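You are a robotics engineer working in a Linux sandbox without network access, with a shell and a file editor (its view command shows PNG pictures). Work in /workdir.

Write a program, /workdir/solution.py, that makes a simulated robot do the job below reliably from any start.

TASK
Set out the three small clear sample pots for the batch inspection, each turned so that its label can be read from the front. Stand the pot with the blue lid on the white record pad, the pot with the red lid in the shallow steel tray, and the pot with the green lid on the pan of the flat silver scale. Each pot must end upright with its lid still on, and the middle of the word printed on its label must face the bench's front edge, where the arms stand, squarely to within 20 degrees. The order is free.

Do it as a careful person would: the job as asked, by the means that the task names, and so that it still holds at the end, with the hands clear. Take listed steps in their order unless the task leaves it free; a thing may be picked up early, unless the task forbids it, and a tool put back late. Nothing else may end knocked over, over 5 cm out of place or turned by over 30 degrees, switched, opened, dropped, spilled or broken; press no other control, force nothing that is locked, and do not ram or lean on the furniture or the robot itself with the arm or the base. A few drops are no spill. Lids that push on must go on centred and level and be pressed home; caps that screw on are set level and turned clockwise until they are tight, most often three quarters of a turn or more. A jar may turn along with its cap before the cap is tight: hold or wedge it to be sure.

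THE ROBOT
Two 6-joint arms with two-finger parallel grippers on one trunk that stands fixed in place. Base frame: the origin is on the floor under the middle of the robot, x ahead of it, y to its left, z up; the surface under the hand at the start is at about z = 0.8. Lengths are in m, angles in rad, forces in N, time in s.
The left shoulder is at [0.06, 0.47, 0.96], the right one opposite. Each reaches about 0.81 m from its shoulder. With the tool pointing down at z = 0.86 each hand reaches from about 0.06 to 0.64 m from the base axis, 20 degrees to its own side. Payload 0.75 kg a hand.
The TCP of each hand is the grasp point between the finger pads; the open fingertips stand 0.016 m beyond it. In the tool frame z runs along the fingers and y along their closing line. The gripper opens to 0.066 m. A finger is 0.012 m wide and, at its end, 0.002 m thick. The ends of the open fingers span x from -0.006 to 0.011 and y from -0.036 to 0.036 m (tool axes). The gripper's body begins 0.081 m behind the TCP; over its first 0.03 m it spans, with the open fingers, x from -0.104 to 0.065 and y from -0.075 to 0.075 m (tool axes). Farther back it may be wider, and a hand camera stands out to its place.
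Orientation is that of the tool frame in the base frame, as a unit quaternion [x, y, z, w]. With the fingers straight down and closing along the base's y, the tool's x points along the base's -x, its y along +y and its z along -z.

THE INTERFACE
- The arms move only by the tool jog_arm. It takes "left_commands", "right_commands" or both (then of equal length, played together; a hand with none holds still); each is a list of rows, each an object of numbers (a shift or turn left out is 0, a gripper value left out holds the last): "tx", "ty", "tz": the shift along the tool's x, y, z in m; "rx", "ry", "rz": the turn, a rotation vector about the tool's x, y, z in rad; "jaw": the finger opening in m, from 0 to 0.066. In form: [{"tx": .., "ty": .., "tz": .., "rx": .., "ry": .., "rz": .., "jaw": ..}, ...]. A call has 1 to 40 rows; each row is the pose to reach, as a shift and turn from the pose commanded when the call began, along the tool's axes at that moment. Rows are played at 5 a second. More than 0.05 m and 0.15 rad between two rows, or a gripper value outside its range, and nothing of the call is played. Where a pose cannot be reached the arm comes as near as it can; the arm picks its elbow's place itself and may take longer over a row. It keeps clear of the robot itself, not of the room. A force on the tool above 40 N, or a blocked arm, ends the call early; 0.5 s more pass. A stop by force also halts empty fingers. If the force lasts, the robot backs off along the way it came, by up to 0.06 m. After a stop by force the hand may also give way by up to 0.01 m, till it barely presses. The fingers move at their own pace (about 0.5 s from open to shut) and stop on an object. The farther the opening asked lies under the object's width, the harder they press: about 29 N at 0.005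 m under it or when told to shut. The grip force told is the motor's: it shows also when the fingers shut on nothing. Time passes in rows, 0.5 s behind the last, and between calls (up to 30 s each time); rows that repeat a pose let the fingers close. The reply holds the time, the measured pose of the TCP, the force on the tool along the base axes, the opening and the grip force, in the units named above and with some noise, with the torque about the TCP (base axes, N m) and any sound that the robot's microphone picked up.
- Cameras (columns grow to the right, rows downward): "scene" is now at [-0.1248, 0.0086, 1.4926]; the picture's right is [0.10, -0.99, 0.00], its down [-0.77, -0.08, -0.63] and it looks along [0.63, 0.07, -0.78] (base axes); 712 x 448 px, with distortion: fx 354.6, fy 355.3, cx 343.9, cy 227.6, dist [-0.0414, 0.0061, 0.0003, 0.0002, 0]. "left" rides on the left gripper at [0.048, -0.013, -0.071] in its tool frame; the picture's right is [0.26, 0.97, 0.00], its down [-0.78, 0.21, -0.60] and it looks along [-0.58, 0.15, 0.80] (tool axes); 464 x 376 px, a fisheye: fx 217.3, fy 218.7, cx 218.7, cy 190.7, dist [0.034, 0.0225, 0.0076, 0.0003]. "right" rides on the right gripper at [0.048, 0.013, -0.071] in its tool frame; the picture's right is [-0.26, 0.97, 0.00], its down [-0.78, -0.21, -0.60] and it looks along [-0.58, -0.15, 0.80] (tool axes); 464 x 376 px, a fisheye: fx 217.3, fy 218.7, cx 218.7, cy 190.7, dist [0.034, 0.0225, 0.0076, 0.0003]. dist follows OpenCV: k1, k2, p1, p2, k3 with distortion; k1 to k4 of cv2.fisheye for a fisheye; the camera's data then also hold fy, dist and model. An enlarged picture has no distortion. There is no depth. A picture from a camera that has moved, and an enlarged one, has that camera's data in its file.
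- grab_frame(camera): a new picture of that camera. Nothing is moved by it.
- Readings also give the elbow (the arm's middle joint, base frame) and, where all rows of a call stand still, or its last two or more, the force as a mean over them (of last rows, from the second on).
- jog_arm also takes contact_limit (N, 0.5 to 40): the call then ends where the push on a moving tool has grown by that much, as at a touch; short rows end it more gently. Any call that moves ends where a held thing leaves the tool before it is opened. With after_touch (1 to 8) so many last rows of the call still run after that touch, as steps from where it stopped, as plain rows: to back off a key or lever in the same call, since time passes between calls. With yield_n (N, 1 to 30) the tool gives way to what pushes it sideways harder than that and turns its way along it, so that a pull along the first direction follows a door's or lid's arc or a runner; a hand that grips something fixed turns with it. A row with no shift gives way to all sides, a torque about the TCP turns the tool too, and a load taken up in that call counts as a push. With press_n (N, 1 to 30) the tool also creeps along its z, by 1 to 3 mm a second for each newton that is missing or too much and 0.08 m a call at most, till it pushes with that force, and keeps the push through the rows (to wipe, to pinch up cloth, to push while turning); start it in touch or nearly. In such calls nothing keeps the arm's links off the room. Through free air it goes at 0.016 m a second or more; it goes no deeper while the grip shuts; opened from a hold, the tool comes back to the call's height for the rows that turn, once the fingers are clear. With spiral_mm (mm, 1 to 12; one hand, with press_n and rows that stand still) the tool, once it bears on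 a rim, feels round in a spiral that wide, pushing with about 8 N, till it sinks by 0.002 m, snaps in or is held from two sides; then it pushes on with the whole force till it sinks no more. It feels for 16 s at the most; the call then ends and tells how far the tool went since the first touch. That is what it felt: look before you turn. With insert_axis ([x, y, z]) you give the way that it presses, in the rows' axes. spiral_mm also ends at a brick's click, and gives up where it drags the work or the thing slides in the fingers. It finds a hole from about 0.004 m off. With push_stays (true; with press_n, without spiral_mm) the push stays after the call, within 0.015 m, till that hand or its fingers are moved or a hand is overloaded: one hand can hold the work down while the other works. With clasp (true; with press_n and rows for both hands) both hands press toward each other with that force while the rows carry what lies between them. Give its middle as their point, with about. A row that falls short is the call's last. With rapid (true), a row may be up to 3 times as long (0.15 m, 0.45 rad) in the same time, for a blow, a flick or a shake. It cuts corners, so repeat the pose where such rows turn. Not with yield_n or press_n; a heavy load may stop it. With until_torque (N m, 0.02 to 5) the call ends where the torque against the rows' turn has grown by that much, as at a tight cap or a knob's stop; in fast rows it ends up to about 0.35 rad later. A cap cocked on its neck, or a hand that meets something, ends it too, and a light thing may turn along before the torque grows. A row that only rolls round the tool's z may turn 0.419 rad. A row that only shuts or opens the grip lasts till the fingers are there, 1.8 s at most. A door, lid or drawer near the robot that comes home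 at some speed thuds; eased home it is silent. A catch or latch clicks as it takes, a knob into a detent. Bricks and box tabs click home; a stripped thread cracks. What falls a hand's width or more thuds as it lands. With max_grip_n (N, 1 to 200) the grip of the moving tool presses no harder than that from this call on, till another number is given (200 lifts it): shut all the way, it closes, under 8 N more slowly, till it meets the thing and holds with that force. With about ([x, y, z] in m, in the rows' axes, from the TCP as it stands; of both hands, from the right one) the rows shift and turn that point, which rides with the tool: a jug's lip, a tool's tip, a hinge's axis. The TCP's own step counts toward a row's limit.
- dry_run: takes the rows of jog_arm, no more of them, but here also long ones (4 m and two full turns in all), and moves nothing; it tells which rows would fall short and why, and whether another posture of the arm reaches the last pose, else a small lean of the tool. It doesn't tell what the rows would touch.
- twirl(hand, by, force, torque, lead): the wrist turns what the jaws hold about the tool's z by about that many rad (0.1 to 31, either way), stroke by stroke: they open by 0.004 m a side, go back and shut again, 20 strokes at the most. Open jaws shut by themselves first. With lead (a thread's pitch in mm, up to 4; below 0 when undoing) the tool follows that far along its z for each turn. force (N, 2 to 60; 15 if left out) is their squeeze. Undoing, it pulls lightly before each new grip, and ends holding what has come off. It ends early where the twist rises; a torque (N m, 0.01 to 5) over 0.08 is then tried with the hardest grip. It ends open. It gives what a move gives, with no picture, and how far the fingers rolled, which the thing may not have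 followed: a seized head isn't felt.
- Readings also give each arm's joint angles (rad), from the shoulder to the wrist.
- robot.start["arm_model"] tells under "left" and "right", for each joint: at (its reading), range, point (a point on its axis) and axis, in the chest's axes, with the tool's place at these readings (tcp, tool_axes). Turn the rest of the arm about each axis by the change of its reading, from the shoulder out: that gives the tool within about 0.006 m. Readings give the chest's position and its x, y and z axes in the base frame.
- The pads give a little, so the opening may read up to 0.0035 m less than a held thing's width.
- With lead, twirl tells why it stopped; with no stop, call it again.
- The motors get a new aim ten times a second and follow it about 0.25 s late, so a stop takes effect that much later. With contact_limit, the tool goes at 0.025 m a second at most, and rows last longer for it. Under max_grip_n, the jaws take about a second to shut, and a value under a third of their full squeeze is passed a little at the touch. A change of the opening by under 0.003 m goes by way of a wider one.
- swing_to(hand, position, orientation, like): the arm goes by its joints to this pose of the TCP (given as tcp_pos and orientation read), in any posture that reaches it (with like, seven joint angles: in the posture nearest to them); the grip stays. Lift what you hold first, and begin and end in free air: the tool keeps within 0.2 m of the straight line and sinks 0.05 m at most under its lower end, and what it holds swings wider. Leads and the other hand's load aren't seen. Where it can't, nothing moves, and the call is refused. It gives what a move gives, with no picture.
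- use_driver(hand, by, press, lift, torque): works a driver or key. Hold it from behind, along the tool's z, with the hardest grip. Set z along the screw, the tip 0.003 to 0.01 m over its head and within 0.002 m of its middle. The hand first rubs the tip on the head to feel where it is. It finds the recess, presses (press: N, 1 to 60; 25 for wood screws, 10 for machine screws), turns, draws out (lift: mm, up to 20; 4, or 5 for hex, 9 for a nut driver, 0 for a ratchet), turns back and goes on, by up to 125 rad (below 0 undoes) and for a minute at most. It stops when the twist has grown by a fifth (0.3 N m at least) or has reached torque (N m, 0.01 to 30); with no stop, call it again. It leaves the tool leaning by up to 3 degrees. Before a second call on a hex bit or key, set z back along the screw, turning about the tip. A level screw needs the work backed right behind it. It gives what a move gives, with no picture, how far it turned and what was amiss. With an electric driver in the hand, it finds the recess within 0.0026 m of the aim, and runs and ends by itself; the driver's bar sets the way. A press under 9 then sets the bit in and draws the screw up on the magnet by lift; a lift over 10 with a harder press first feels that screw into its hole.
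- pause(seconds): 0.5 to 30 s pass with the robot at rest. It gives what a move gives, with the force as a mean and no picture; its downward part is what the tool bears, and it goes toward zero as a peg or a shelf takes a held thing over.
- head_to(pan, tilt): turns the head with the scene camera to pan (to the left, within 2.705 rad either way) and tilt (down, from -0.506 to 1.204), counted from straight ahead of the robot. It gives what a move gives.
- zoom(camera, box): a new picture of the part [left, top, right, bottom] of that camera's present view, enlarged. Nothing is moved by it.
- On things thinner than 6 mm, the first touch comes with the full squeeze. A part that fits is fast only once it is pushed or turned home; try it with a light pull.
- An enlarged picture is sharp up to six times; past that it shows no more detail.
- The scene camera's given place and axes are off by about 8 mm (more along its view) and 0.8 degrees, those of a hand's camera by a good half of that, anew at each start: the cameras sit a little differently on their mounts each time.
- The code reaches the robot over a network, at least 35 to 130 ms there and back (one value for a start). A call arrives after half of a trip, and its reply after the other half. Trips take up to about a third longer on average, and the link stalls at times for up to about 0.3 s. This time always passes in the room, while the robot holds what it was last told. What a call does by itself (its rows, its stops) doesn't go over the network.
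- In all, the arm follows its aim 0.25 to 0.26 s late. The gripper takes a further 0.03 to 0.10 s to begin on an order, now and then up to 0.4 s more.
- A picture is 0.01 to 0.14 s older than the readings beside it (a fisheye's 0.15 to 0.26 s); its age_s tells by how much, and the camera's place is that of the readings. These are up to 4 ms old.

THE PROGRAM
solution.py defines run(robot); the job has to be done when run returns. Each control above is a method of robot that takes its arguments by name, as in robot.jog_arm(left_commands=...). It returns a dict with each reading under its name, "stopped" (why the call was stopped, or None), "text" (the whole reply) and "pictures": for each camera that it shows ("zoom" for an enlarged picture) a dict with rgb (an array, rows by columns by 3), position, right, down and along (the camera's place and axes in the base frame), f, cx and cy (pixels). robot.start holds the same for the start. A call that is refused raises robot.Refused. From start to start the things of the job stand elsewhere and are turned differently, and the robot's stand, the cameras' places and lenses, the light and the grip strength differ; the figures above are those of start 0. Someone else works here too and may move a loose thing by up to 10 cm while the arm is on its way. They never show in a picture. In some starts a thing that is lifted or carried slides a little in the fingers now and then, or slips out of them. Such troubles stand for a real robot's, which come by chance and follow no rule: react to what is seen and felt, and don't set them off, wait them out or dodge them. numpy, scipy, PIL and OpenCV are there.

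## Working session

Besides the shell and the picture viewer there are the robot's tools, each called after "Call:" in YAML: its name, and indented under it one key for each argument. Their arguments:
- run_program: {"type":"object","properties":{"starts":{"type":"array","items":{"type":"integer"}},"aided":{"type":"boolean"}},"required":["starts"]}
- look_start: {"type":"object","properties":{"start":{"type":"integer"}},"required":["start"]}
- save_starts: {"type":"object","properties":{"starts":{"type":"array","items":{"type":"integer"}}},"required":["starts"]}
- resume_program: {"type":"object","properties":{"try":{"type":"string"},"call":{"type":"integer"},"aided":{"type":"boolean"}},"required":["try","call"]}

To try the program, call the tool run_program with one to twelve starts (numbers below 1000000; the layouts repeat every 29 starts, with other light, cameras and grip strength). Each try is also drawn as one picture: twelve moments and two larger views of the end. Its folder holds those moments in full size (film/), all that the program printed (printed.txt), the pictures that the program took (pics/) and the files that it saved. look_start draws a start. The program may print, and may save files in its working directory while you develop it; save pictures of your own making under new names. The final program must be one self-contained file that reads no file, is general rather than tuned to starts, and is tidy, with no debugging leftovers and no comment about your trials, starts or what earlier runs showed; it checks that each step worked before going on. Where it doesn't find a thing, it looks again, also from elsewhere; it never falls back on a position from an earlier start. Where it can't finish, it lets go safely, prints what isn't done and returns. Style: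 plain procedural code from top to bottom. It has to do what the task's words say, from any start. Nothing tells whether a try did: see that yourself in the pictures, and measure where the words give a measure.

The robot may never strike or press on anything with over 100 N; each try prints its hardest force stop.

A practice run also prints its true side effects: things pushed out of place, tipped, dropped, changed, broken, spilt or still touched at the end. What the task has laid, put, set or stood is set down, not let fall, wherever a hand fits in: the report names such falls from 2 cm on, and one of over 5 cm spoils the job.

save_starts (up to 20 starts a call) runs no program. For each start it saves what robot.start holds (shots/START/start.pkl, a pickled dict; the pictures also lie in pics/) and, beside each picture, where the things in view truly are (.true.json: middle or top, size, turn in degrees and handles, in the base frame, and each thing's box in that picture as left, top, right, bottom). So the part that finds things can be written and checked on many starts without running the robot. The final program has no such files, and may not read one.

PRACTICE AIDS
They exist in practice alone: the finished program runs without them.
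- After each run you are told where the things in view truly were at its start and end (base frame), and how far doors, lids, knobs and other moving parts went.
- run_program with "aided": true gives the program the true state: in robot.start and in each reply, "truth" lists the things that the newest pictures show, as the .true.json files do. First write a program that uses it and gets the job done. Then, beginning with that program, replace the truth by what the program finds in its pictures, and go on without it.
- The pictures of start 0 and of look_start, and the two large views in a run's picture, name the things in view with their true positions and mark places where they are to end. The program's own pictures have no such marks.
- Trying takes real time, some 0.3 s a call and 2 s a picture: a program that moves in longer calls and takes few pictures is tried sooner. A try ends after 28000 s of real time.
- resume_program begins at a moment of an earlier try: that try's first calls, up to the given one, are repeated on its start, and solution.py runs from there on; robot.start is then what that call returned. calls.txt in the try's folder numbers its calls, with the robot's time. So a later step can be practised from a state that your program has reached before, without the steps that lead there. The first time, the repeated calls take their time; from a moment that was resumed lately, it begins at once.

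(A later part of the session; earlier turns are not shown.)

```bash
cd /workdir/dev; python3 rep.py ../runs/010* ../runs/011* | cut -c1-170
```

```text
010_start107 lid 0.77 near 0.73 -label 0.03 stripe 0.53 head-22 
   [17] blue left L15 off[-23,-7,3] 16 16 16 down-1 
   [56] red right L45 off[-4,6,8] 16 16 16 down-4 
   [91] green right L35 off[7,2,5] 18 18 18 down-1
010_start115 lid 0.77 near 0.73 -label 0.02 stripe 0.50 head-23 
   [18] blue left L15 off[-6,-5,2] 18 18 18 down+2 
   [53] red right L35 off[-4,8,10] 15 16 15 down-2 
   [87] green right L30 off[3,2,4] 16 16 15 15 down-7
011_start210 lid 0.84 near 0.79 -label 0.04 stripe 0.48 head16 
   [18] blue left L15 off[9,7,2] 18 18 18 down-2 
   [54] red right L25 off[-2,-3,-5] 16 16 15 15 down-2 
   [92] green right L20 off[-0,1,-7] 17 17 18 16 down+5
011_start211 lid 0.86 near 0.81 -label 0.02 stripe 0.53 head-6 
   [18] blue left L15 off[2,2,-3] 18 18 18 down-0 
   [54] red right L20 off[2,-11,-2] 15 15 13 down+2 
   [91] green right L15 off[-0,1,-5] 17 17 16 16 down+2
011_start212 lid 0.86 near 0.80 -label 0.01 stripe 0.55 head8 
   [17] blue left L15 off[10,-9,1] 18 18 18 down-2 
   [51] red right L20 off[0,-0,-1] 17 17 15 16 down-0 
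   [89] green right L15 off[2,0,-3] 16 16 16 down+0
011_start213 lid 0.83 near 0.81 -label 0.03 stripe 0.56 head-4 
   [17] blue left L15 off[-7,8,-2] 14 12 12 12 down-2 
   [55] red right L30 off[-2,-4,2] 16 16 16 down-1 
   [89] green right L20 off[3,1,-1] 16 16 16 down+1
011_start216 lid 0.83 near 0.79 -label 0.03 stripe 0.53 head-6 
   [17] blue left L15 off[-6,-7,0] 15 16 15 down+1 
   [52] red right L25 off[5,4,1] 16 16 16 16 down-3 
   [90] green right L20 off[4,-2,-1] 16 17 16 16 down+2
011_start218 lid 0.87 near 0.82 -label 0.02 stripe 0.47 head6 
   [18] blue left L15 off[8,-4,-5] 14 15 13 13 down+1 
   [55] red right L20 off[-1,-6,1] 17 17 17 down-2 
   [89] green right L15 off[2,-1,-1] 15 15 14 down+1
011_start219 lid 0.86 near 0.82 -label 0.01 stripe 0.58 head5 
   [18] blue left L15 off[16,1,-1] 18 18 18 down-3 
   [55] red right L20 off[-5,2,3] 15 15 14 down+3 
   [88] green right L15 off[2,2,-1] 17 17 13 down-2
011_start220 lid 0.83 near 0.80 -label 0.03 stripe 0.45 head-5 
   [17] blue left L15 off[3,11,1] 18 18 18 down-0 
   [50] red right L25 off[1,-8,-2] 17 17 16 down+4 
   [83] green right L20 off[2,3,-6] 17 18 17 17 down+1
011_start221 lid 0.84 near 0.78 -label 0.04 stripe 0.56 head-7 
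   [17] blue left L15 off[-1,6,-1] 15 15 15 down-0 
   [50] red right L35 off[2,-8,2] 17 18 18 17 down+6 
   [87] green right L30 off[3,4,-1] 14 14 14 14 down-3
011_start222 lid 0.80 near 0.72 -label 0.02 stripe 0.46 head-10 
   [17] blue left L15 off[-11,9,-5] 15 15 15 down+2 
   [52] red left L25 off[1,4,-6] 17 16 11 11 down+2 
   [89] green right L30 off[-0,-10,-2] 13 14 14 13 down+6
011_start224 lid 0.82 near 0.77 -label 0.04 stripe 0.48 head-3 
   [17] blue left L15 off[6,11,2] 12 12 12 down-3 
   [55] red right L25 off[-4,2,2] 18 18 16 down-2 
   [89] green right L20 off[1,1,-1] 17 17 17 down-1
011_start226 lid 0.86 near 0.80 -label 0.01 stripe 0.56 head-4 
   [17] blue left L15 off[-1,7,-1] 15 15 15 down-0 
   [51] red right L20 off[2,-2,-0] 15 15 15 down-1 
   [85] green right L15 off[2,0,-2] 15 15 15 15 down+2
```

```bash
cd /workdir; ls; ls dev; wc -l dev/core_*.py dev/wrapper.py solution.py; cat dev/core_vision.py
```

```text
dev
pics
runs
shots
solution.py
start0
cm.py
core_motion.py
core_task.py
core_vision.py
lib.py
m1.png
m2.png
mk.sh
mont.py
old_task.py
old_vision.py
rep.py
summ.py
t_close.py
t_held.py
t_lid.py
t_place.py
t_place2.py
wrapper.py
zs.py
  135 dev/core_motion.py
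  439 dev/core_task.py
  338 dev/core_vision.py
   61 dev/wrapper.py
  973 solution.py
 1946 total
import itertools

import cv2
import numpy as np
from scipy.spatial.transform import Rotation

UP = np.array([0.0, 0.0, 1.0])
BENCH_Z = 0.8

# The pots. Depths are counted down from the top of the lid.
POT_HEIGHT, POT_RADIUS = 0.086, 0.030
LID_RADIUS, LID_DEPTH = 0.0253, 0.020
STRIPE_DEPTH, STRIPE_WIDTH, STRIPE_HALF_ANGLE = 0.0368, 0.0075, np.radians(120)
WORD_DEPTHS = (0.047, 0.060)
CHANNEL = {"red": 0, "green": 1, "blue": 2}


def unit(v):
    return v / (np.linalg.norm(v, axis=-1, keepdims=True) + 1e-12)


def wrap(angle):
    return (angle + np.pi) % (2 * np.pi) - np.pi


def heading(angle):
    return np.stack([np.cos(angle), np.sin(angle), np.zeros_like(angle)], -1)


def bearing(v):
    return np.arctan2(v[..., 1], v[..., 0])


def project(pic, points):
    """Pixel places of points given in the base frame."""
    d = points - pic["position"]
    x, y, z = d @ pic["right"], d @ pic["down"], d @ pic["along"]
    k = pic.get("dist", np.zeros(4))
    if pic.get("model") == "fisheye":
        r = np.hypot(x, y) + 1e-9
        t = np.arctan2(r, z)
        scale = t * np.polyval([k[3], k[2], k[1], k[0], 1], t * t) / r
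    else:
        z = np.maximum(z, 1e-3)
        scale = np.polyval([k[1], k[0], 1], (x * x + y * y) / (z * z)) / z
    return np.stack([pic["cx"] + pic["f"] * x * scale,
                     pic["cy"] + pic.get("fy", pic["f"]) * y * scale], -1)


def pixels(image, uv):
    """Values of an image at sub-pixel places; zero outside it."""
    flat = uv.reshape(-1, 2).astype(np.float32)
    padded = np.pad(flat, ((0, -len(flat) % 1024), (0, 0))).reshape(-1, 1024, 2)
    values = cv2.remap(image, padded, None, cv2.INTER_LINEAR)
    return values.reshape((-1,) + image.shape[2:])[:len(flat)].reshape(uv.shape[:-1] + image.shape[2:])


def blur(image, sigma):
    return cv2.GaussianBlur(image, (0, 0), sigma)


def grey(pic):
    return pic["rgb"].astype(np.float32).mean(2)


def colour_map(pic, colour, most=1.0):
    """How much each pixel has of a lid's colour once the colour cast is taken out; from 1 on it is clear."""
    rgb = blur(pic["rgb"].astype(np.float32), 0.7)
    some = rgb[::4, ::4].reshape(-1, 3)
    some = some[(some.min(1) > 50) & (some.max(1) < 245) & (some.min(1) > 0.55 * some.max(1))]
    if len(some) > 50:
        rgb = rgb / np.median(some / some.mean(1, keepdims=True), axis=0)
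    own, rest = rgb[..., CHANNEL[colour]], np.delete(rgb, CHANNEL[colour], axis=2)
    purity = (own - rest.max(2)) / (own + 25)
    return np.clip((purity - 0.05) / 0.17, 0, most).astype(np.float32)


def across(pic, image, outlines, gap):
    """Image values a few pixels inside and outside of outlines (..., points, 3)."""
    uv = project(pic, outlines)
    normal = unit(np.gradient(uv, axis=-2))[..., ::-1] * [gap, -gap]
    return pixels(image, uv + normal), pixels(image, uv - normal)


def climb(score, start, axes, step, finest=0.0002):
    """Coarse-to-fine search for the point with the best score(points, step)."""
    offsets = np.array(list(itertools.product(range(-2, 3), repeat=len(axes)))) @ np.array(axes)
    best = np.array(start, float)
    while True:
        values = score(best + offsets * step, step)
        best = best + offsets[values.argmax()] * step
        if step <= finest:
            return best, float(values.max())
        step *= 0.65


def lid_outline(pic, tops):
    """Outline of an upright lid as this camera sees it, for each middle of its top."""
    to_camera = pic["position"] - tops
    limb = np.arccos(np.minimum(1, LID_RADIUS / (np.hypot(*to_camera.T[:2]) + 1e-9)))[:, None]
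    far, side, near = np.linspace(0, 1, 26), np.linspace(0, 1, 5)[1:-1], np.linspace(0, 1, 16)
    angles = np.hstack([limb + far * 2 * (np.pi - limb), -limb + 0 * side,
                        limb * (2 * near - 1), limb + 0 * side])
    depths = LID_DEPTH * np.r_[0 * far, side, 1 + 0 * near, side[::-1]]
    rim = LID_RADIUS * heading(bearing(to_camera)[:, None] + angles)
    return tops[:, None] + rim - depths[:, None] * UP


def label_points(tops, angles, depth):
    return tops[..., None, :] + POT_RADIUS * heading(angles) - depth * UP


def fit_pot(pic, colour, guess, reach, near_view=False):
    """Find an upright pot within reach of a guess of its lid's top. Gives the top and a score from 0 to 1.

    A near view also measures the height; a far one takes it as known.
    """
    per_metre = pic["f"] / np.linalg.norm(guess - pic["position"])
    slit = cv2.getStructuringElement(cv2.MORPH_ELLIPSE, (2 * int(0.002 * per_metre) + 1,) * 2)
    tint = cv2.morphologyEx(colour_map(pic, colour, most=2.0), cv2.MORPH_CLOSE, slit)
    layers = np.dstack([tint, np.log(blur(grey(pic), 0.7) + 10)])

    def score(tops, step):
        gap = max(1.5, 0.9 * max(step, 0.0005) * per_metre)
        inside, outside = across(pic, layers, lid_outline(pic, tops), gap)
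        shade = np.tanh(3 * np.abs(inside[..., 1] - outside[..., 1]))
        alike = np.minimum(outside[..., 0] / np.maximum(inside[..., 0], 1), 1)
        return (np.minimum(inside[..., 0], 1) * (1 - alike * (1 - 0.6 * shade))).mean(1)

    span = np.arange(-reach, reach + 1e-6, 0.004)
    heights = (-0.016, 0, 0.016) if near_view else (0,)
    tops = guess + np.stack(np.meshgrid(span, span, heights), -1).reshape(-1, 3)
    tops = tops[pixels(cv2.erode(tint, np.ones((5, 5))), project(pic, tops - 0.004 * UP)) > 0.5]
    if not len(tops):
        return guess, 0.0
    coarse = score(tops, 0.004)
    fits = []
    for _ in range(3):
        start = tops[coarse.argmax()]
        coarse[np.linalg.norm(tops - start, axis=1) < 0.02] = -1
        view = unit(start - pic["position"])
        side = unit(np.cross(view, pic["down"]))
        axes = [side, np.cross(view, side), 2.5 * view] if near_view else np.eye(3)[:2]
        fits.append(climb(score, start, axes, 0.002))
    return max(fits, key=lambda fit: fit[1])


def fit_stripe(pic, colour, guess, reach):
    """Find a pot whose lid is hidden by the coloured stripe on its label. Gives its top and a score from 0 to 1."""
    tint = colour_map(pic, colour)
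    angles = bearing(pic["position"] - guess) + np.radians(np.linspace(-80, 80, 41))

    def score(tops, step):
        half = STRIPE_WIDTH / 2
        above, upper, lower, below = (pixels(tint, project(pic, label_points(tops, angles, STRIPE_DEPTH + d)))
                                      for d in (-half - 0.002, -half + 0.002, half - 0.002, half + 0.002))
        return ((1 - above) * upper * lower * (1 - below)).mean(1)

    span = np.arange(-reach, reach + 1e-6, 0.0015)
    tops = guess + np.stack(np.meshgrid(span, span, 0), -1).reshape(-1, 3)
    values = score(tops, 0)
    return tops[values >= 0.95 * values.max()].mean(0), float(values.max())


def finger_outline(gap):
    """The edges of both fingertips as a hand's camera sees them, in tool axes: (edges, points, 3)."""
    front = np.array([0.0085, gap / 2, 0.016])
    back = front - [0.012, 0, 0]
    along = np.linspace(0.1, 0.9, 8)[:, None]
    one = np.array([front + [0, 0.002, 0] + (1 - along) * 0.028 * [0.182, 0.443, -1],
                    front + along * (back - front),
                    back + along * 0.033 * [-0.274, 0.093, -1]])
    return np.vstack([one, one[:, ::-1] * [1, -1, 1]])


def fit_fingers(pic, tcp, axes, gap):
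    """By how much the fingers seem shifted in a hand's picture (tool axes), and a score from 0 to 1."""
    light = np.log(blur(grey(pic), 0.7) + 40)
    outline = finger_outline(gap)

    def score(shifts, step):
        points = tcp + (outline + shifts[:, None, None]) @ axes.T
        inside, outside = across(pic, light, points, max(1.5, 2200 * step))
        return np.tanh(outside - inside).mean((1, 2))

    view = unit((tcp - pic["position"]) @ axes)
    side = unit(np.cross(view, [1, 0, 0]))
    return climb(score, np.zeros(3), [side, np.cross(view, side), 1.5 * view], 0.004)


WORD_HALF_ANGLE = {"blue": np.radians(69), "red": np.radians(69), "green": np.radians(33)}


def fit_label(pic, colour, top):
    """The bearing that the middle of a standing pot's word faces, and the share of the label that disagrees."""
    angles = bearing(pic["position"] - top) + np.radians(np.arange(-72, 72.1, 0.5))

    def row(image, depth):
        return pixels(image, project(pic, label_points(top, angles, depth)))

    light = blur(grey(pic), 0.7)
    tint = colour_map(pic, colour)
    stripe = np.maximum(row(tint, STRIPE_DEPTH - 0.0015), row(tint, STRIPE_DEPTH + 0.0015)) > 0.8
    if not stripe.any():
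        return 0.0, 1.0
    column = np.array([row(light, depth) for depth in np.linspace(*WORD_DEPTHS, 14)])
    paper = np.max([row(light, depth) for depth in (0.043, 0.045, 0.063, 0.065)], axis=0)
    ink = (column.min(0) < 0.55 * paper) & stripe
    word = cv2.morphologyEx(np.pad(ink, 12).astype(np.uint8)[None], cv2.MORPH_CLOSE, np.ones((1, 21)))[0, 12:-12] > 0
    middles = np.radians(np.arange(0, 360, 0.5))
    off = np.abs(wrap(angles - middles[:, None]))
    wrong = 0.5 * ((off < STRIPE_HALF_ANGLE) != stripe).mean(1) + ((off < WORD_HALF_ANGLE[colour]) != word).mean(1)
    return bearing(heading(middles[wrong <= wrong.min() + 0.004]).mean(0)), float(wrong.min())


def box_lines(half_u, half_v, corner=0.0, middle=(0.0, 0.0)):
    u, v = middle
    return ([(u - half_u + corner, v + s * half_v, u + half_u - corner, v + s * half_v) for s in (-1, 1)]
            + [(u + s * half_u, v - half_v + corner, u + s * half_u, v + half_v - corner) for s in (-1, 1)])


# The three places, drawn in their own axes as strokes (u0, v0, u1, v1): "edges" show as edges or fine
# lines, "dark" as dark bands, and "blank" as neither. "level" is the height at which the strokes lie,
# "floor" that on which a pot stands, at "spot", and "room" is how far from there it may stand.
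PLACES = {
    "tray": dict(
        level=0.009, floor=0.003, spot=(0.0, 0.0), room=(0.040, 0.014), half=(0.085, 0.055), least=0.4,
        edges=box_lines(0.083, 0.053, 0.008),
        dark=box_lines(0.083, 0.053, 0.005),
        blank=box_lines(0.058, 0.028) + box_lines(0.108, 0.078)),
    "scale": dict(
        level=0.017, floor=0.018, spot=(0.0, 0.018), room=(0.030, 0.030), half=(0.085, 0.110), least=0.3,
        edges=box_lines(0.084, 0.109, 0.015) + box_lines(0.030, 0.0115, middle=(0.0, -0.0835)),
        dark=box_lines(0.005, 0.005, middle=(0.055, -0.084)) + [(-0.020, 0.090, 0.020, 0.090)],
        blank=box_lines(0.062, 0.060, middle=(0.0, 0.008))),
    "pad": dict(
        level=0.007, floor=0.008, spot=(0.0, 0.0), room=(0.035, 0.016), half=(0.074, 0.0525), least=0.25,
        edges=box_lines(0.074, 0.0525) + [(-0.065, v, 0.065, v) for v in (0.016, 0.003, -0.011, -0.024)],
        dark=[(-0.063, 0.040, 0.042, 0.040), (-0.065, 0.021, -0.026, 0.021), (-0.065, -0.018, -0.030, -0.018)],
        blank=[(-0.065, -0.039, 0.065, -0.039), (0.060, 0.026, 0.060, 0.044)] + box_lines(0.092, 0.070)),
}
CELL = 0.0025


def own_axes(turn):
    """The two level axes of a thing that is turned so, as rows."""
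    return heading(turn + np.array([0, np.pi / 2]))[:, :2]


def covered(pic, solids):
    """The picture with these solids, each given by its corner points, painted black."""
    rgb = np.array(pic["rgb"])
    for points in solids:
        cv2.fillConvexPoly(rgb, cv2.convexHull(np.clip(project(pic, points), -9999, 9999).astype(np.int32)), (0, 0, 0))
    return dict(pic, rgb=rgb)


def pot_solid(top):
    ring = top + POT_RADIUS * heading(np.linspace(0, 2 * np.pi, 16))
    return np.vstack([ring, ring - POT_HEIGHT * UP])


def place_solid(name, middle, turn):
    corners = middle + np.array([[1, 1], [1, -1], [-1, -1], [-1, 1]]) * PLACES[name]["half"] @ own_axes(turn)
    return np.c_[corners, np.full(4, BENCH_Z + PLACES[name]["level"])]


def bench_features(pic, low, high, z):
    """The bench from above as cells of (edge direction, twice over; darkness; edge strength), and which are in view."""
    counts = np.round((np.array(high) - low) / CELL).astype(int) + 1
    xs, ys = (low[k] + CELL * (np.arange(2 * counts[k]) - 0.5) / 2 for k in (0, 1))
    points = np.stack(np.broadcast_arrays(xs[:, None], ys[None], z), -1)
    uv = project(pic, points)
    spread = np.linalg.norm(np.diff(uv, axis=1), axis=2).mean()
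    view = pixels(blur(grey(pic), max(0.4, 0.4 * spread)), uv)
    light = np.log(blur(view, 0.6) + 20)
    black = view < 0.36 * np.percentile(view[view > 0], 70)
    hidden = cv2.dilate(cv2.morphologyEx(black.astype(np.uint8), cv2.MORPH_OPEN, np.ones((9, 9))), np.ones((7, 7)))
    dx, dy = np.gradient(light)
    strength = 1 / (dx * dx + dy * dy + 0.015 ** 2)
    dark = np.tanh(4 * cv2.morphologyEx(light, cv2.MORPH_BLACKHAT, cv2.getStructuringElement(cv2.MORPH_ELLIPSE, (25, 25))))
    seen = (1 - hidden).astype(np.float32)
    layers = np.dstack([(dx * dx - dy * dy) * strength, 2 * dx * dy * strength, dark, (dx * dx + dy * dy) * strength])
    layers, seen = (blur(cv2.resize(image.astype(np.float32), tuple(counts[::-1]), interpolation=cv2.INTER_AREA), 0.7)
                    for image in (layers * seen[..., None], seen))
    return layers, seen


def place_template(place, turn, axis, radius):
    """What bench_features should show of a place's strokes along one of its axes, and how much each cell counts."""
    template = np.zeros((2 * radius + 1, 2 * radius + 1, 5), np.float32)
    normal = 2 * turn + np.pi * (1 - axis)
    values = {"edges": [np.cos(normal), np.sin(normal), 0, 0, 1], "dark": [0, 0, 1, 0, 1], "blank": [0, 0, -0.5, -0.4, 0]}
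    for kind, value in values.items():
        for ends in np.reshape(place[kind], (-1, 2, 2)):
            if ends[0, axis] != ends[1, axis]:
                a, b = ends @ own_axes(turn) / CELL + radius
                cells = np.round(np.linspace(a, b, int(np.linalg.norm(b - a)) + 1)).astype(int)
                np.add.at(template, tuple(cells.T), value)
    template /= template[..., 4].sum()
    return np.ascontiguousarray(template[..., :4]), np.ascontiguousarray(template[..., 4])


def fit_place(pic, name, low, high, turns=np.radians(np.arange(0, 360, 5))):
    """The best match of a place with its middle between two corners: middle, turn and score."""
    place = PLACES[name]
    radius = int(0.14 / CELL)
    features, seen = bench_features(pic, low - radius * CELL, high + radius * CELL, BENCH_Z + place["level"])
    best = (low, 0.0, -1.0)
    for turn in turns:
        match = 1
        for axis in (0, 1):
            template, weight = place_template(place, turn, axis, radius)
            share_seen = np.maximum(cv2.matchTemplate(seen, weight, cv2.TM_CCORR), 0.4)
            match *= np.sqrt(np.maximum(cv2.matchTemplate(features, template, cv2.TM_CCORR), 0) / np.sqrt(share_seen))
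        if match.max() > best[2]:
            best = (low + CELL * np.array(np.unravel_index(match.argmax(), match.shape)), turn, float(match.max()))
    return best


def front_direction(pic):
    """The bearing that points squarely at the bench's front edge: the longest straight edge near the robot."""
    low, high = np.array([0.12, -0.42]), np.array([0.40, 0.42])
    features = bench_features(pic, low, high, BENCH_Z)[0]
    xs, ys = np.arange(0.20, 0.32, CELL)[:, None], np.arange(low[1], high[1], CELL)

    def straightness(angle):
        cells = np.stack(np.broadcast_arrays(ys - low[1], xs - np.tan(angle) * ys - low[0]), -1) / CELL
        return (pixels(features, cells) @ [np.cos(2 * angle), np.sin(2 * angle), 0, 0]).mean(1).max()

    return np.pi + max(np.radians(np.arange(-15, 15.1, 0.5)), key=straightness)


def rack_points(pic):
    """Places on the bench that look blue, as the sample rack does."""
    points = np.stack(np.meshgrid(np.arange(0.2, 0.7, 0.01), np.arange(-0.45, 0.45, 0.01), BENCH_Z), -1).reshape(-1, 3)
    tint = cv2.erode(colour_map(pic, "blue"), np.ones((3, 3)))
    return points[pixels(tint, project(pic, points)) > 0.7]
```

```bash
cd /workdir; cat dev/core_motion.py; cat dev/wrapper.py; cat dev/mk.sh
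```

```text
# ---------------------------------------------------------------- arms

TIP = np.array([0.0025, 0.0, 0.016])  # the point between the fingertips, in tool axes
JAW_OPEN = 0.066


def tool_axes(azimuth, lean):
    """Tool axes with the fingers leaning from straight down toward an azimuth, closing level."""
    return Rotation.from_euler("ZY", [azimuth, np.pi - lean]).as_matrix()


def turned(axis, angle):
    return Rotation.from_rotvec(np.asarray(axis) * angle).as_matrix()


def make_arm(start, hand):
    model = start["arm_model"][hand]
    points = np.array(model["point"] + [model["tcp"]])[[1, 3, 5, 7]]
    arm = dict(hand=hand, shoulder=points[0] + start["chest position"],
               lengths=np.linalg.norm(np.diff(points, axis=0), axis=1),
               usual=start[hand + "_joint angles"], aim=None, mount=np.zeros(3), mount_score=0.0)
    read(arm, start)
    return arm


def read(arm, reply):
    """Note where the fingertips are after a call."""
    hand = arm["hand"]
    arm["axes"] = Rotation.from_quat(reply[hand + "_orientation"]).as_matrix()
    arm["tip"] = reply[hand + "_tcp_pos"] + arm["axes"] @ TIP
    arm["gap"] = reply[hand + "_finger_gap"]


def posture(arm, tip, axes):
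    """The elbow-up posture that reaches a pose."""
    upper, fore, last = arm["lengths"]
    wrist = tip - axes @ (TIP + [0, 0, last]) - arm["shoulder"]
    span = np.linalg.norm(wrist)
    out = heading(bearing(wrist))
    rise = np.arcsin(wrist[2] / span) + np.arccos(np.clip((upper ** 2 + span ** 2 - fore ** 2) / (2 * upper * span), -1, 1))
    opening = np.arccos(np.clip((upper ** 2 + fore ** 2 - span ** 2) / (2 * upper * fore), -1, 1))
    elbow = upper * (np.cos(rise) * out + np.sin(rise) * UP)
    hinge, forearm = np.cross(out, UP), unit(wrist - elbow)
    wrist_hinge = unit(np.cross(axes[:, 2], forearm))
    return dict(span=span, out=wrist @ out, hinge=hinge, elbow=arm["shoulder"] + elbow, angles=np.array([rise, opening]),
                bend=np.arccos(np.clip(forearm @ axes[:, 2], -1, 1)),
                twist=np.arccos(np.clip(hinge @ wrist_hinge, -1, 1)),
                roll=np.arctan2(wrist_hinge @ axes[:, 0], -wrist_hinge @ axes[:, 1]))


def lag_band(pose):
    """How far shoulder and elbow stay below their aim: least (while they sink) and most (while they rise)."""
    return np.array([0.003, 0.0]), np.array([0.097 * pose["out"], 0.016])


def raised(arm, tip, axes, lag):
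    """The pose that results if shoulder and elbow rise by these two angles."""
    pose = posture(arm, tip, axes)
    for pivot, angle in ((pose["elbow"], lag[1]), (arm["shoulder"], lag[0])):
        turn = turned(pose["hinge"], angle)
        tip, axes = pivot + turn @ (tip - pivot), turn @ axes
    return tip, axes


def present_lag(arm):
    pose = posture(arm, arm["tip"], arm["axes"])
    if arm["aim"] is None:
        arm["aim"] = raised(arm, arm["tip"], arm["axes"], np.mean(lag_band(pose), 0))
    return posture(arm, *arm["aim"])["angles"] - pose["angles"]


def play(robot, arm, aims, jaw=None):
    """Play aims (tip, axes) as rows. Tells whether all were played."""
    for first in range(0, len(aims), 40):
        part = aims[first:first + 40]
        tip0, axes0 = arm["aim"]
        rows = []
        for tip, axes in part:
            shift = axes0.T @ ((tip - axes @ TIP) - (tip0 - axes0 @ TIP))
            turn = Rotation.from_matrix(axes0.T @ axes).as_rotvec()
            rows.append(dict(zip(("tx", "ty", "tz", "rx", "ry", "rz"), map(float, np.r_[shift, turn]))))
            if jaw is not None:
                rows[-1]["jaw"] = float(jaw)
        reply = robot.jog_arm(**{arm["hand"] + "_commands": rows})
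        read(arm, reply)
        arm["aim"] = None if reply["stopped"] else part[-1]
        if reply["stopped"]:
            return False
    return True


def move(robot, arm, tips, axes=None, pace=0.02):
    """Take the fingertips through these points while the tool turns to these axes.

    The rows lead the wanted path by the angles that shoulder and elbow will lag behind.
    """
    lag = present_lag(arm)
    tip0, axes0 = arm["tip"], arm["axes"]
    led_tip, led_axes = raised(arm, tip0, axes0, lag)
    rest_shift, rest_turn = arm["aim"][0] - led_tip, arm["aim"][1] @ led_axes.T
    corners = np.vstack([tip0, tips])
    covered = np.r_[0, np.cumsum(np.linalg.norm(np.diff(corners, axis=0), axis=1) + 1e-9)]
    turn = np.zeros(3) if axes is None else Rotation.from_matrix(axes @ axes0.T).as_rotvec()
    count = int(max(1.5 * covered[-1] / pace, 1.5 * np.linalg.norm(turn) / 0.09, 1)) + 1
    pose = posture(arm, tip0, axes0)
    least, most = lag_band(pose)
    excess = np.maximum(lag - most, 0)
    aims = []
    for k in range(1, count + 1):
        share = (k / count) ** 2 * (3 - 2 * k / count)
        tip = np.array([np.interp(share * covered[-1], covered, c) for c in corners.T])
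        now = turned(turn, share) @ axes0
        before, pose = pose, posture(arm, tip, now)
        least, most = lag_band(pose)
        change = np.clip(8 * (pose["angles"] - before["angles"]), -0.03, 0.03)
        lag = np.clip(lag + change, np.minimum(least, lag), most + excess)
        tip, now = raised(arm, tip, now, lag)
        aims.append((tip + rest_shift, rest_turn @ now))
    return play(robot, arm, aims + aims[-1:])


def set_jaw(robot, arm, jaw, rows=2):
    present_lag(arm)
    return play(robot, arm, [arm["aim"]] * rows, jaw)


def swing(robot, arm, tip, axes):
    """Go to a pose through free air."""
    reply = robot.swing_to(hand=arm["hand"], position=list(map(float, tip - axes @ TIP)),
                           orientation=list(map(float, Rotation.from_matrix(axes).as_quat())), like=arm["usual"])
    read(arm, reply)
    arm["aim"] = None if reply["stopped"] else (tip, axes)
    return not reply["stopped"]


# ======== development wrapper (not part of the final program) ========
import pickle as _pickle, builtins as _b, traceback as _tb
_LINES = []
_LOG = []
_ARMS = {}
def _say(*a):
    _LINES.append("[%d] " % len(_LOG) + " ".join(map(str, a)))
def print(*a):
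    _say("PRINT", *a); _b.print(*a)
def _f(v):
    if isinstance(v, np.ndarray): return "[" + " ".join("%.0f" % (1000 * x) for x in v.ravel()) + "]"
    if isinstance(v, (float, np.floating)): return "%.3f" % v
    if isinstance(v, tuple): return "(" + " ".join(map(_f, v)) + ")"
    return str(v)
def _watch(name, show):
    f = globals()[name]
    def g(*a, **k):
        r = f(*a, **k)
        s = show(r, *a, **k)
        if s: _say(name, s)
        return r
    globals()[name] = g
_watch("fit_pot", lambda r, pic, colour, guess, reach, near_view=False: "%s %s %s%s" % (colour, "near" if near_view else "", _f(r), ""))
_watch("fit_label", lambda r, pic, colour, top: "%s %.1f %.3f" % (colour, np.degrees(wrap(r[0] - np.pi)), r[1]))
_watch("fit_stripe", lambda r, pic, colour, guess, reach: "%s off %s" % (_f(r), _f(r[0] - guess)))
_watch("fit_place", lambda r, pic, name, low, high, *t: "%s range %.0f %s %.0f %.2f" % (name, 500 * (high - low)[0], _f(r[0]), np.degrees(r[1]), r[2]))
_watch("fit_fingers", lambda r, *a: _f(r))
_watch("lid_in_hand", lambda r, robot, arm, colour: "%s gap %.4f" % (_f(r), arm["gap"]))
_watch("grip_lid", lambda r, robot, plan, top: "%s gap %.4f" % (r, plan["arm"]["gap"]))
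_watch("touch_down", lambda r, robot, arm, z: "at %.1f mm, lag %s gap %.4f" % (1000 * (arm["tip"][2] - z), _f(present_lag(arm)), arm["gap"]))
_watch("measure_head_error", lambda r, *a: _f(r))
_watch("approach", lambda r, robot, plan, leeway: "None" if r is None else _f(r - plan["source"] - GRIP_DEPTH * UP))
_watch("line_up", lambda r, *a: _f(r))
_watch("survey", lambda r, *a: " | ".join("%s: %s" % (c, fault(r, c)) for c in GOALS))
_watch("plan_transfer", lambda r, arms, scene, colour: colour + " " + ("None" if not r else "%s cost %.2f az %.0f -> %.0f lean %.0f detour %s" % (r["arm"]["hand"], r["cost"], np.degrees(bearing(r["first"][:, 2])), np.degrees(bearing(r["last"][:, 2])), np.degrees(np.arccos(-r["first"][2, 2])), _f(r["corner"] - (r["source"] + r["target"]) / 2))))
class _Proxy:
    def __init__(self, robot):
        self._r = robot; self.start = robot.start; self.Refused = robot.Refused
    def __getattr__(self, name):
        f = getattr(self._r, name)
        def call(**kw):
            r = f(**kw)
            rec = {k: v for k, v in r.items() if k != "pictures"}
            rec["pictures"] = {c: {k: v for k, v in p.items() if k != "rgb"} for c, p in (r.get("pictures") or {}).items()}
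            _LOG.append((name, kw, rec))
            if r.get("stopped"): _say("STOPPED", name, r["stopped"])
            for line in r["text"].split("\n"):
                if "sound" in line.lower() or "heard" in line.lower(): _say("SOUND", line)
            return r
        return call
_run = run
def run(robot):
    try:
        _run(_Proxy(robot))
    except Exception:
        _b.print(_tb.format_exc()); _LINES.append(_tb.format_exc())
    finally:
        _pickle.dump(_LOG, open("log.pkl", "wb")); open("trace.txt", "w").write("\n".join(_LINES) + "\n")
        _b.print("transfers:", sum("plan_transfer" in l for l in _LINES))
cd /workdir/dev; cat core_vision.py core_motion.py core_task.py > cm.py; cat cm.py wrapper.py > ../solution.py; python3 -c "import cm"
```

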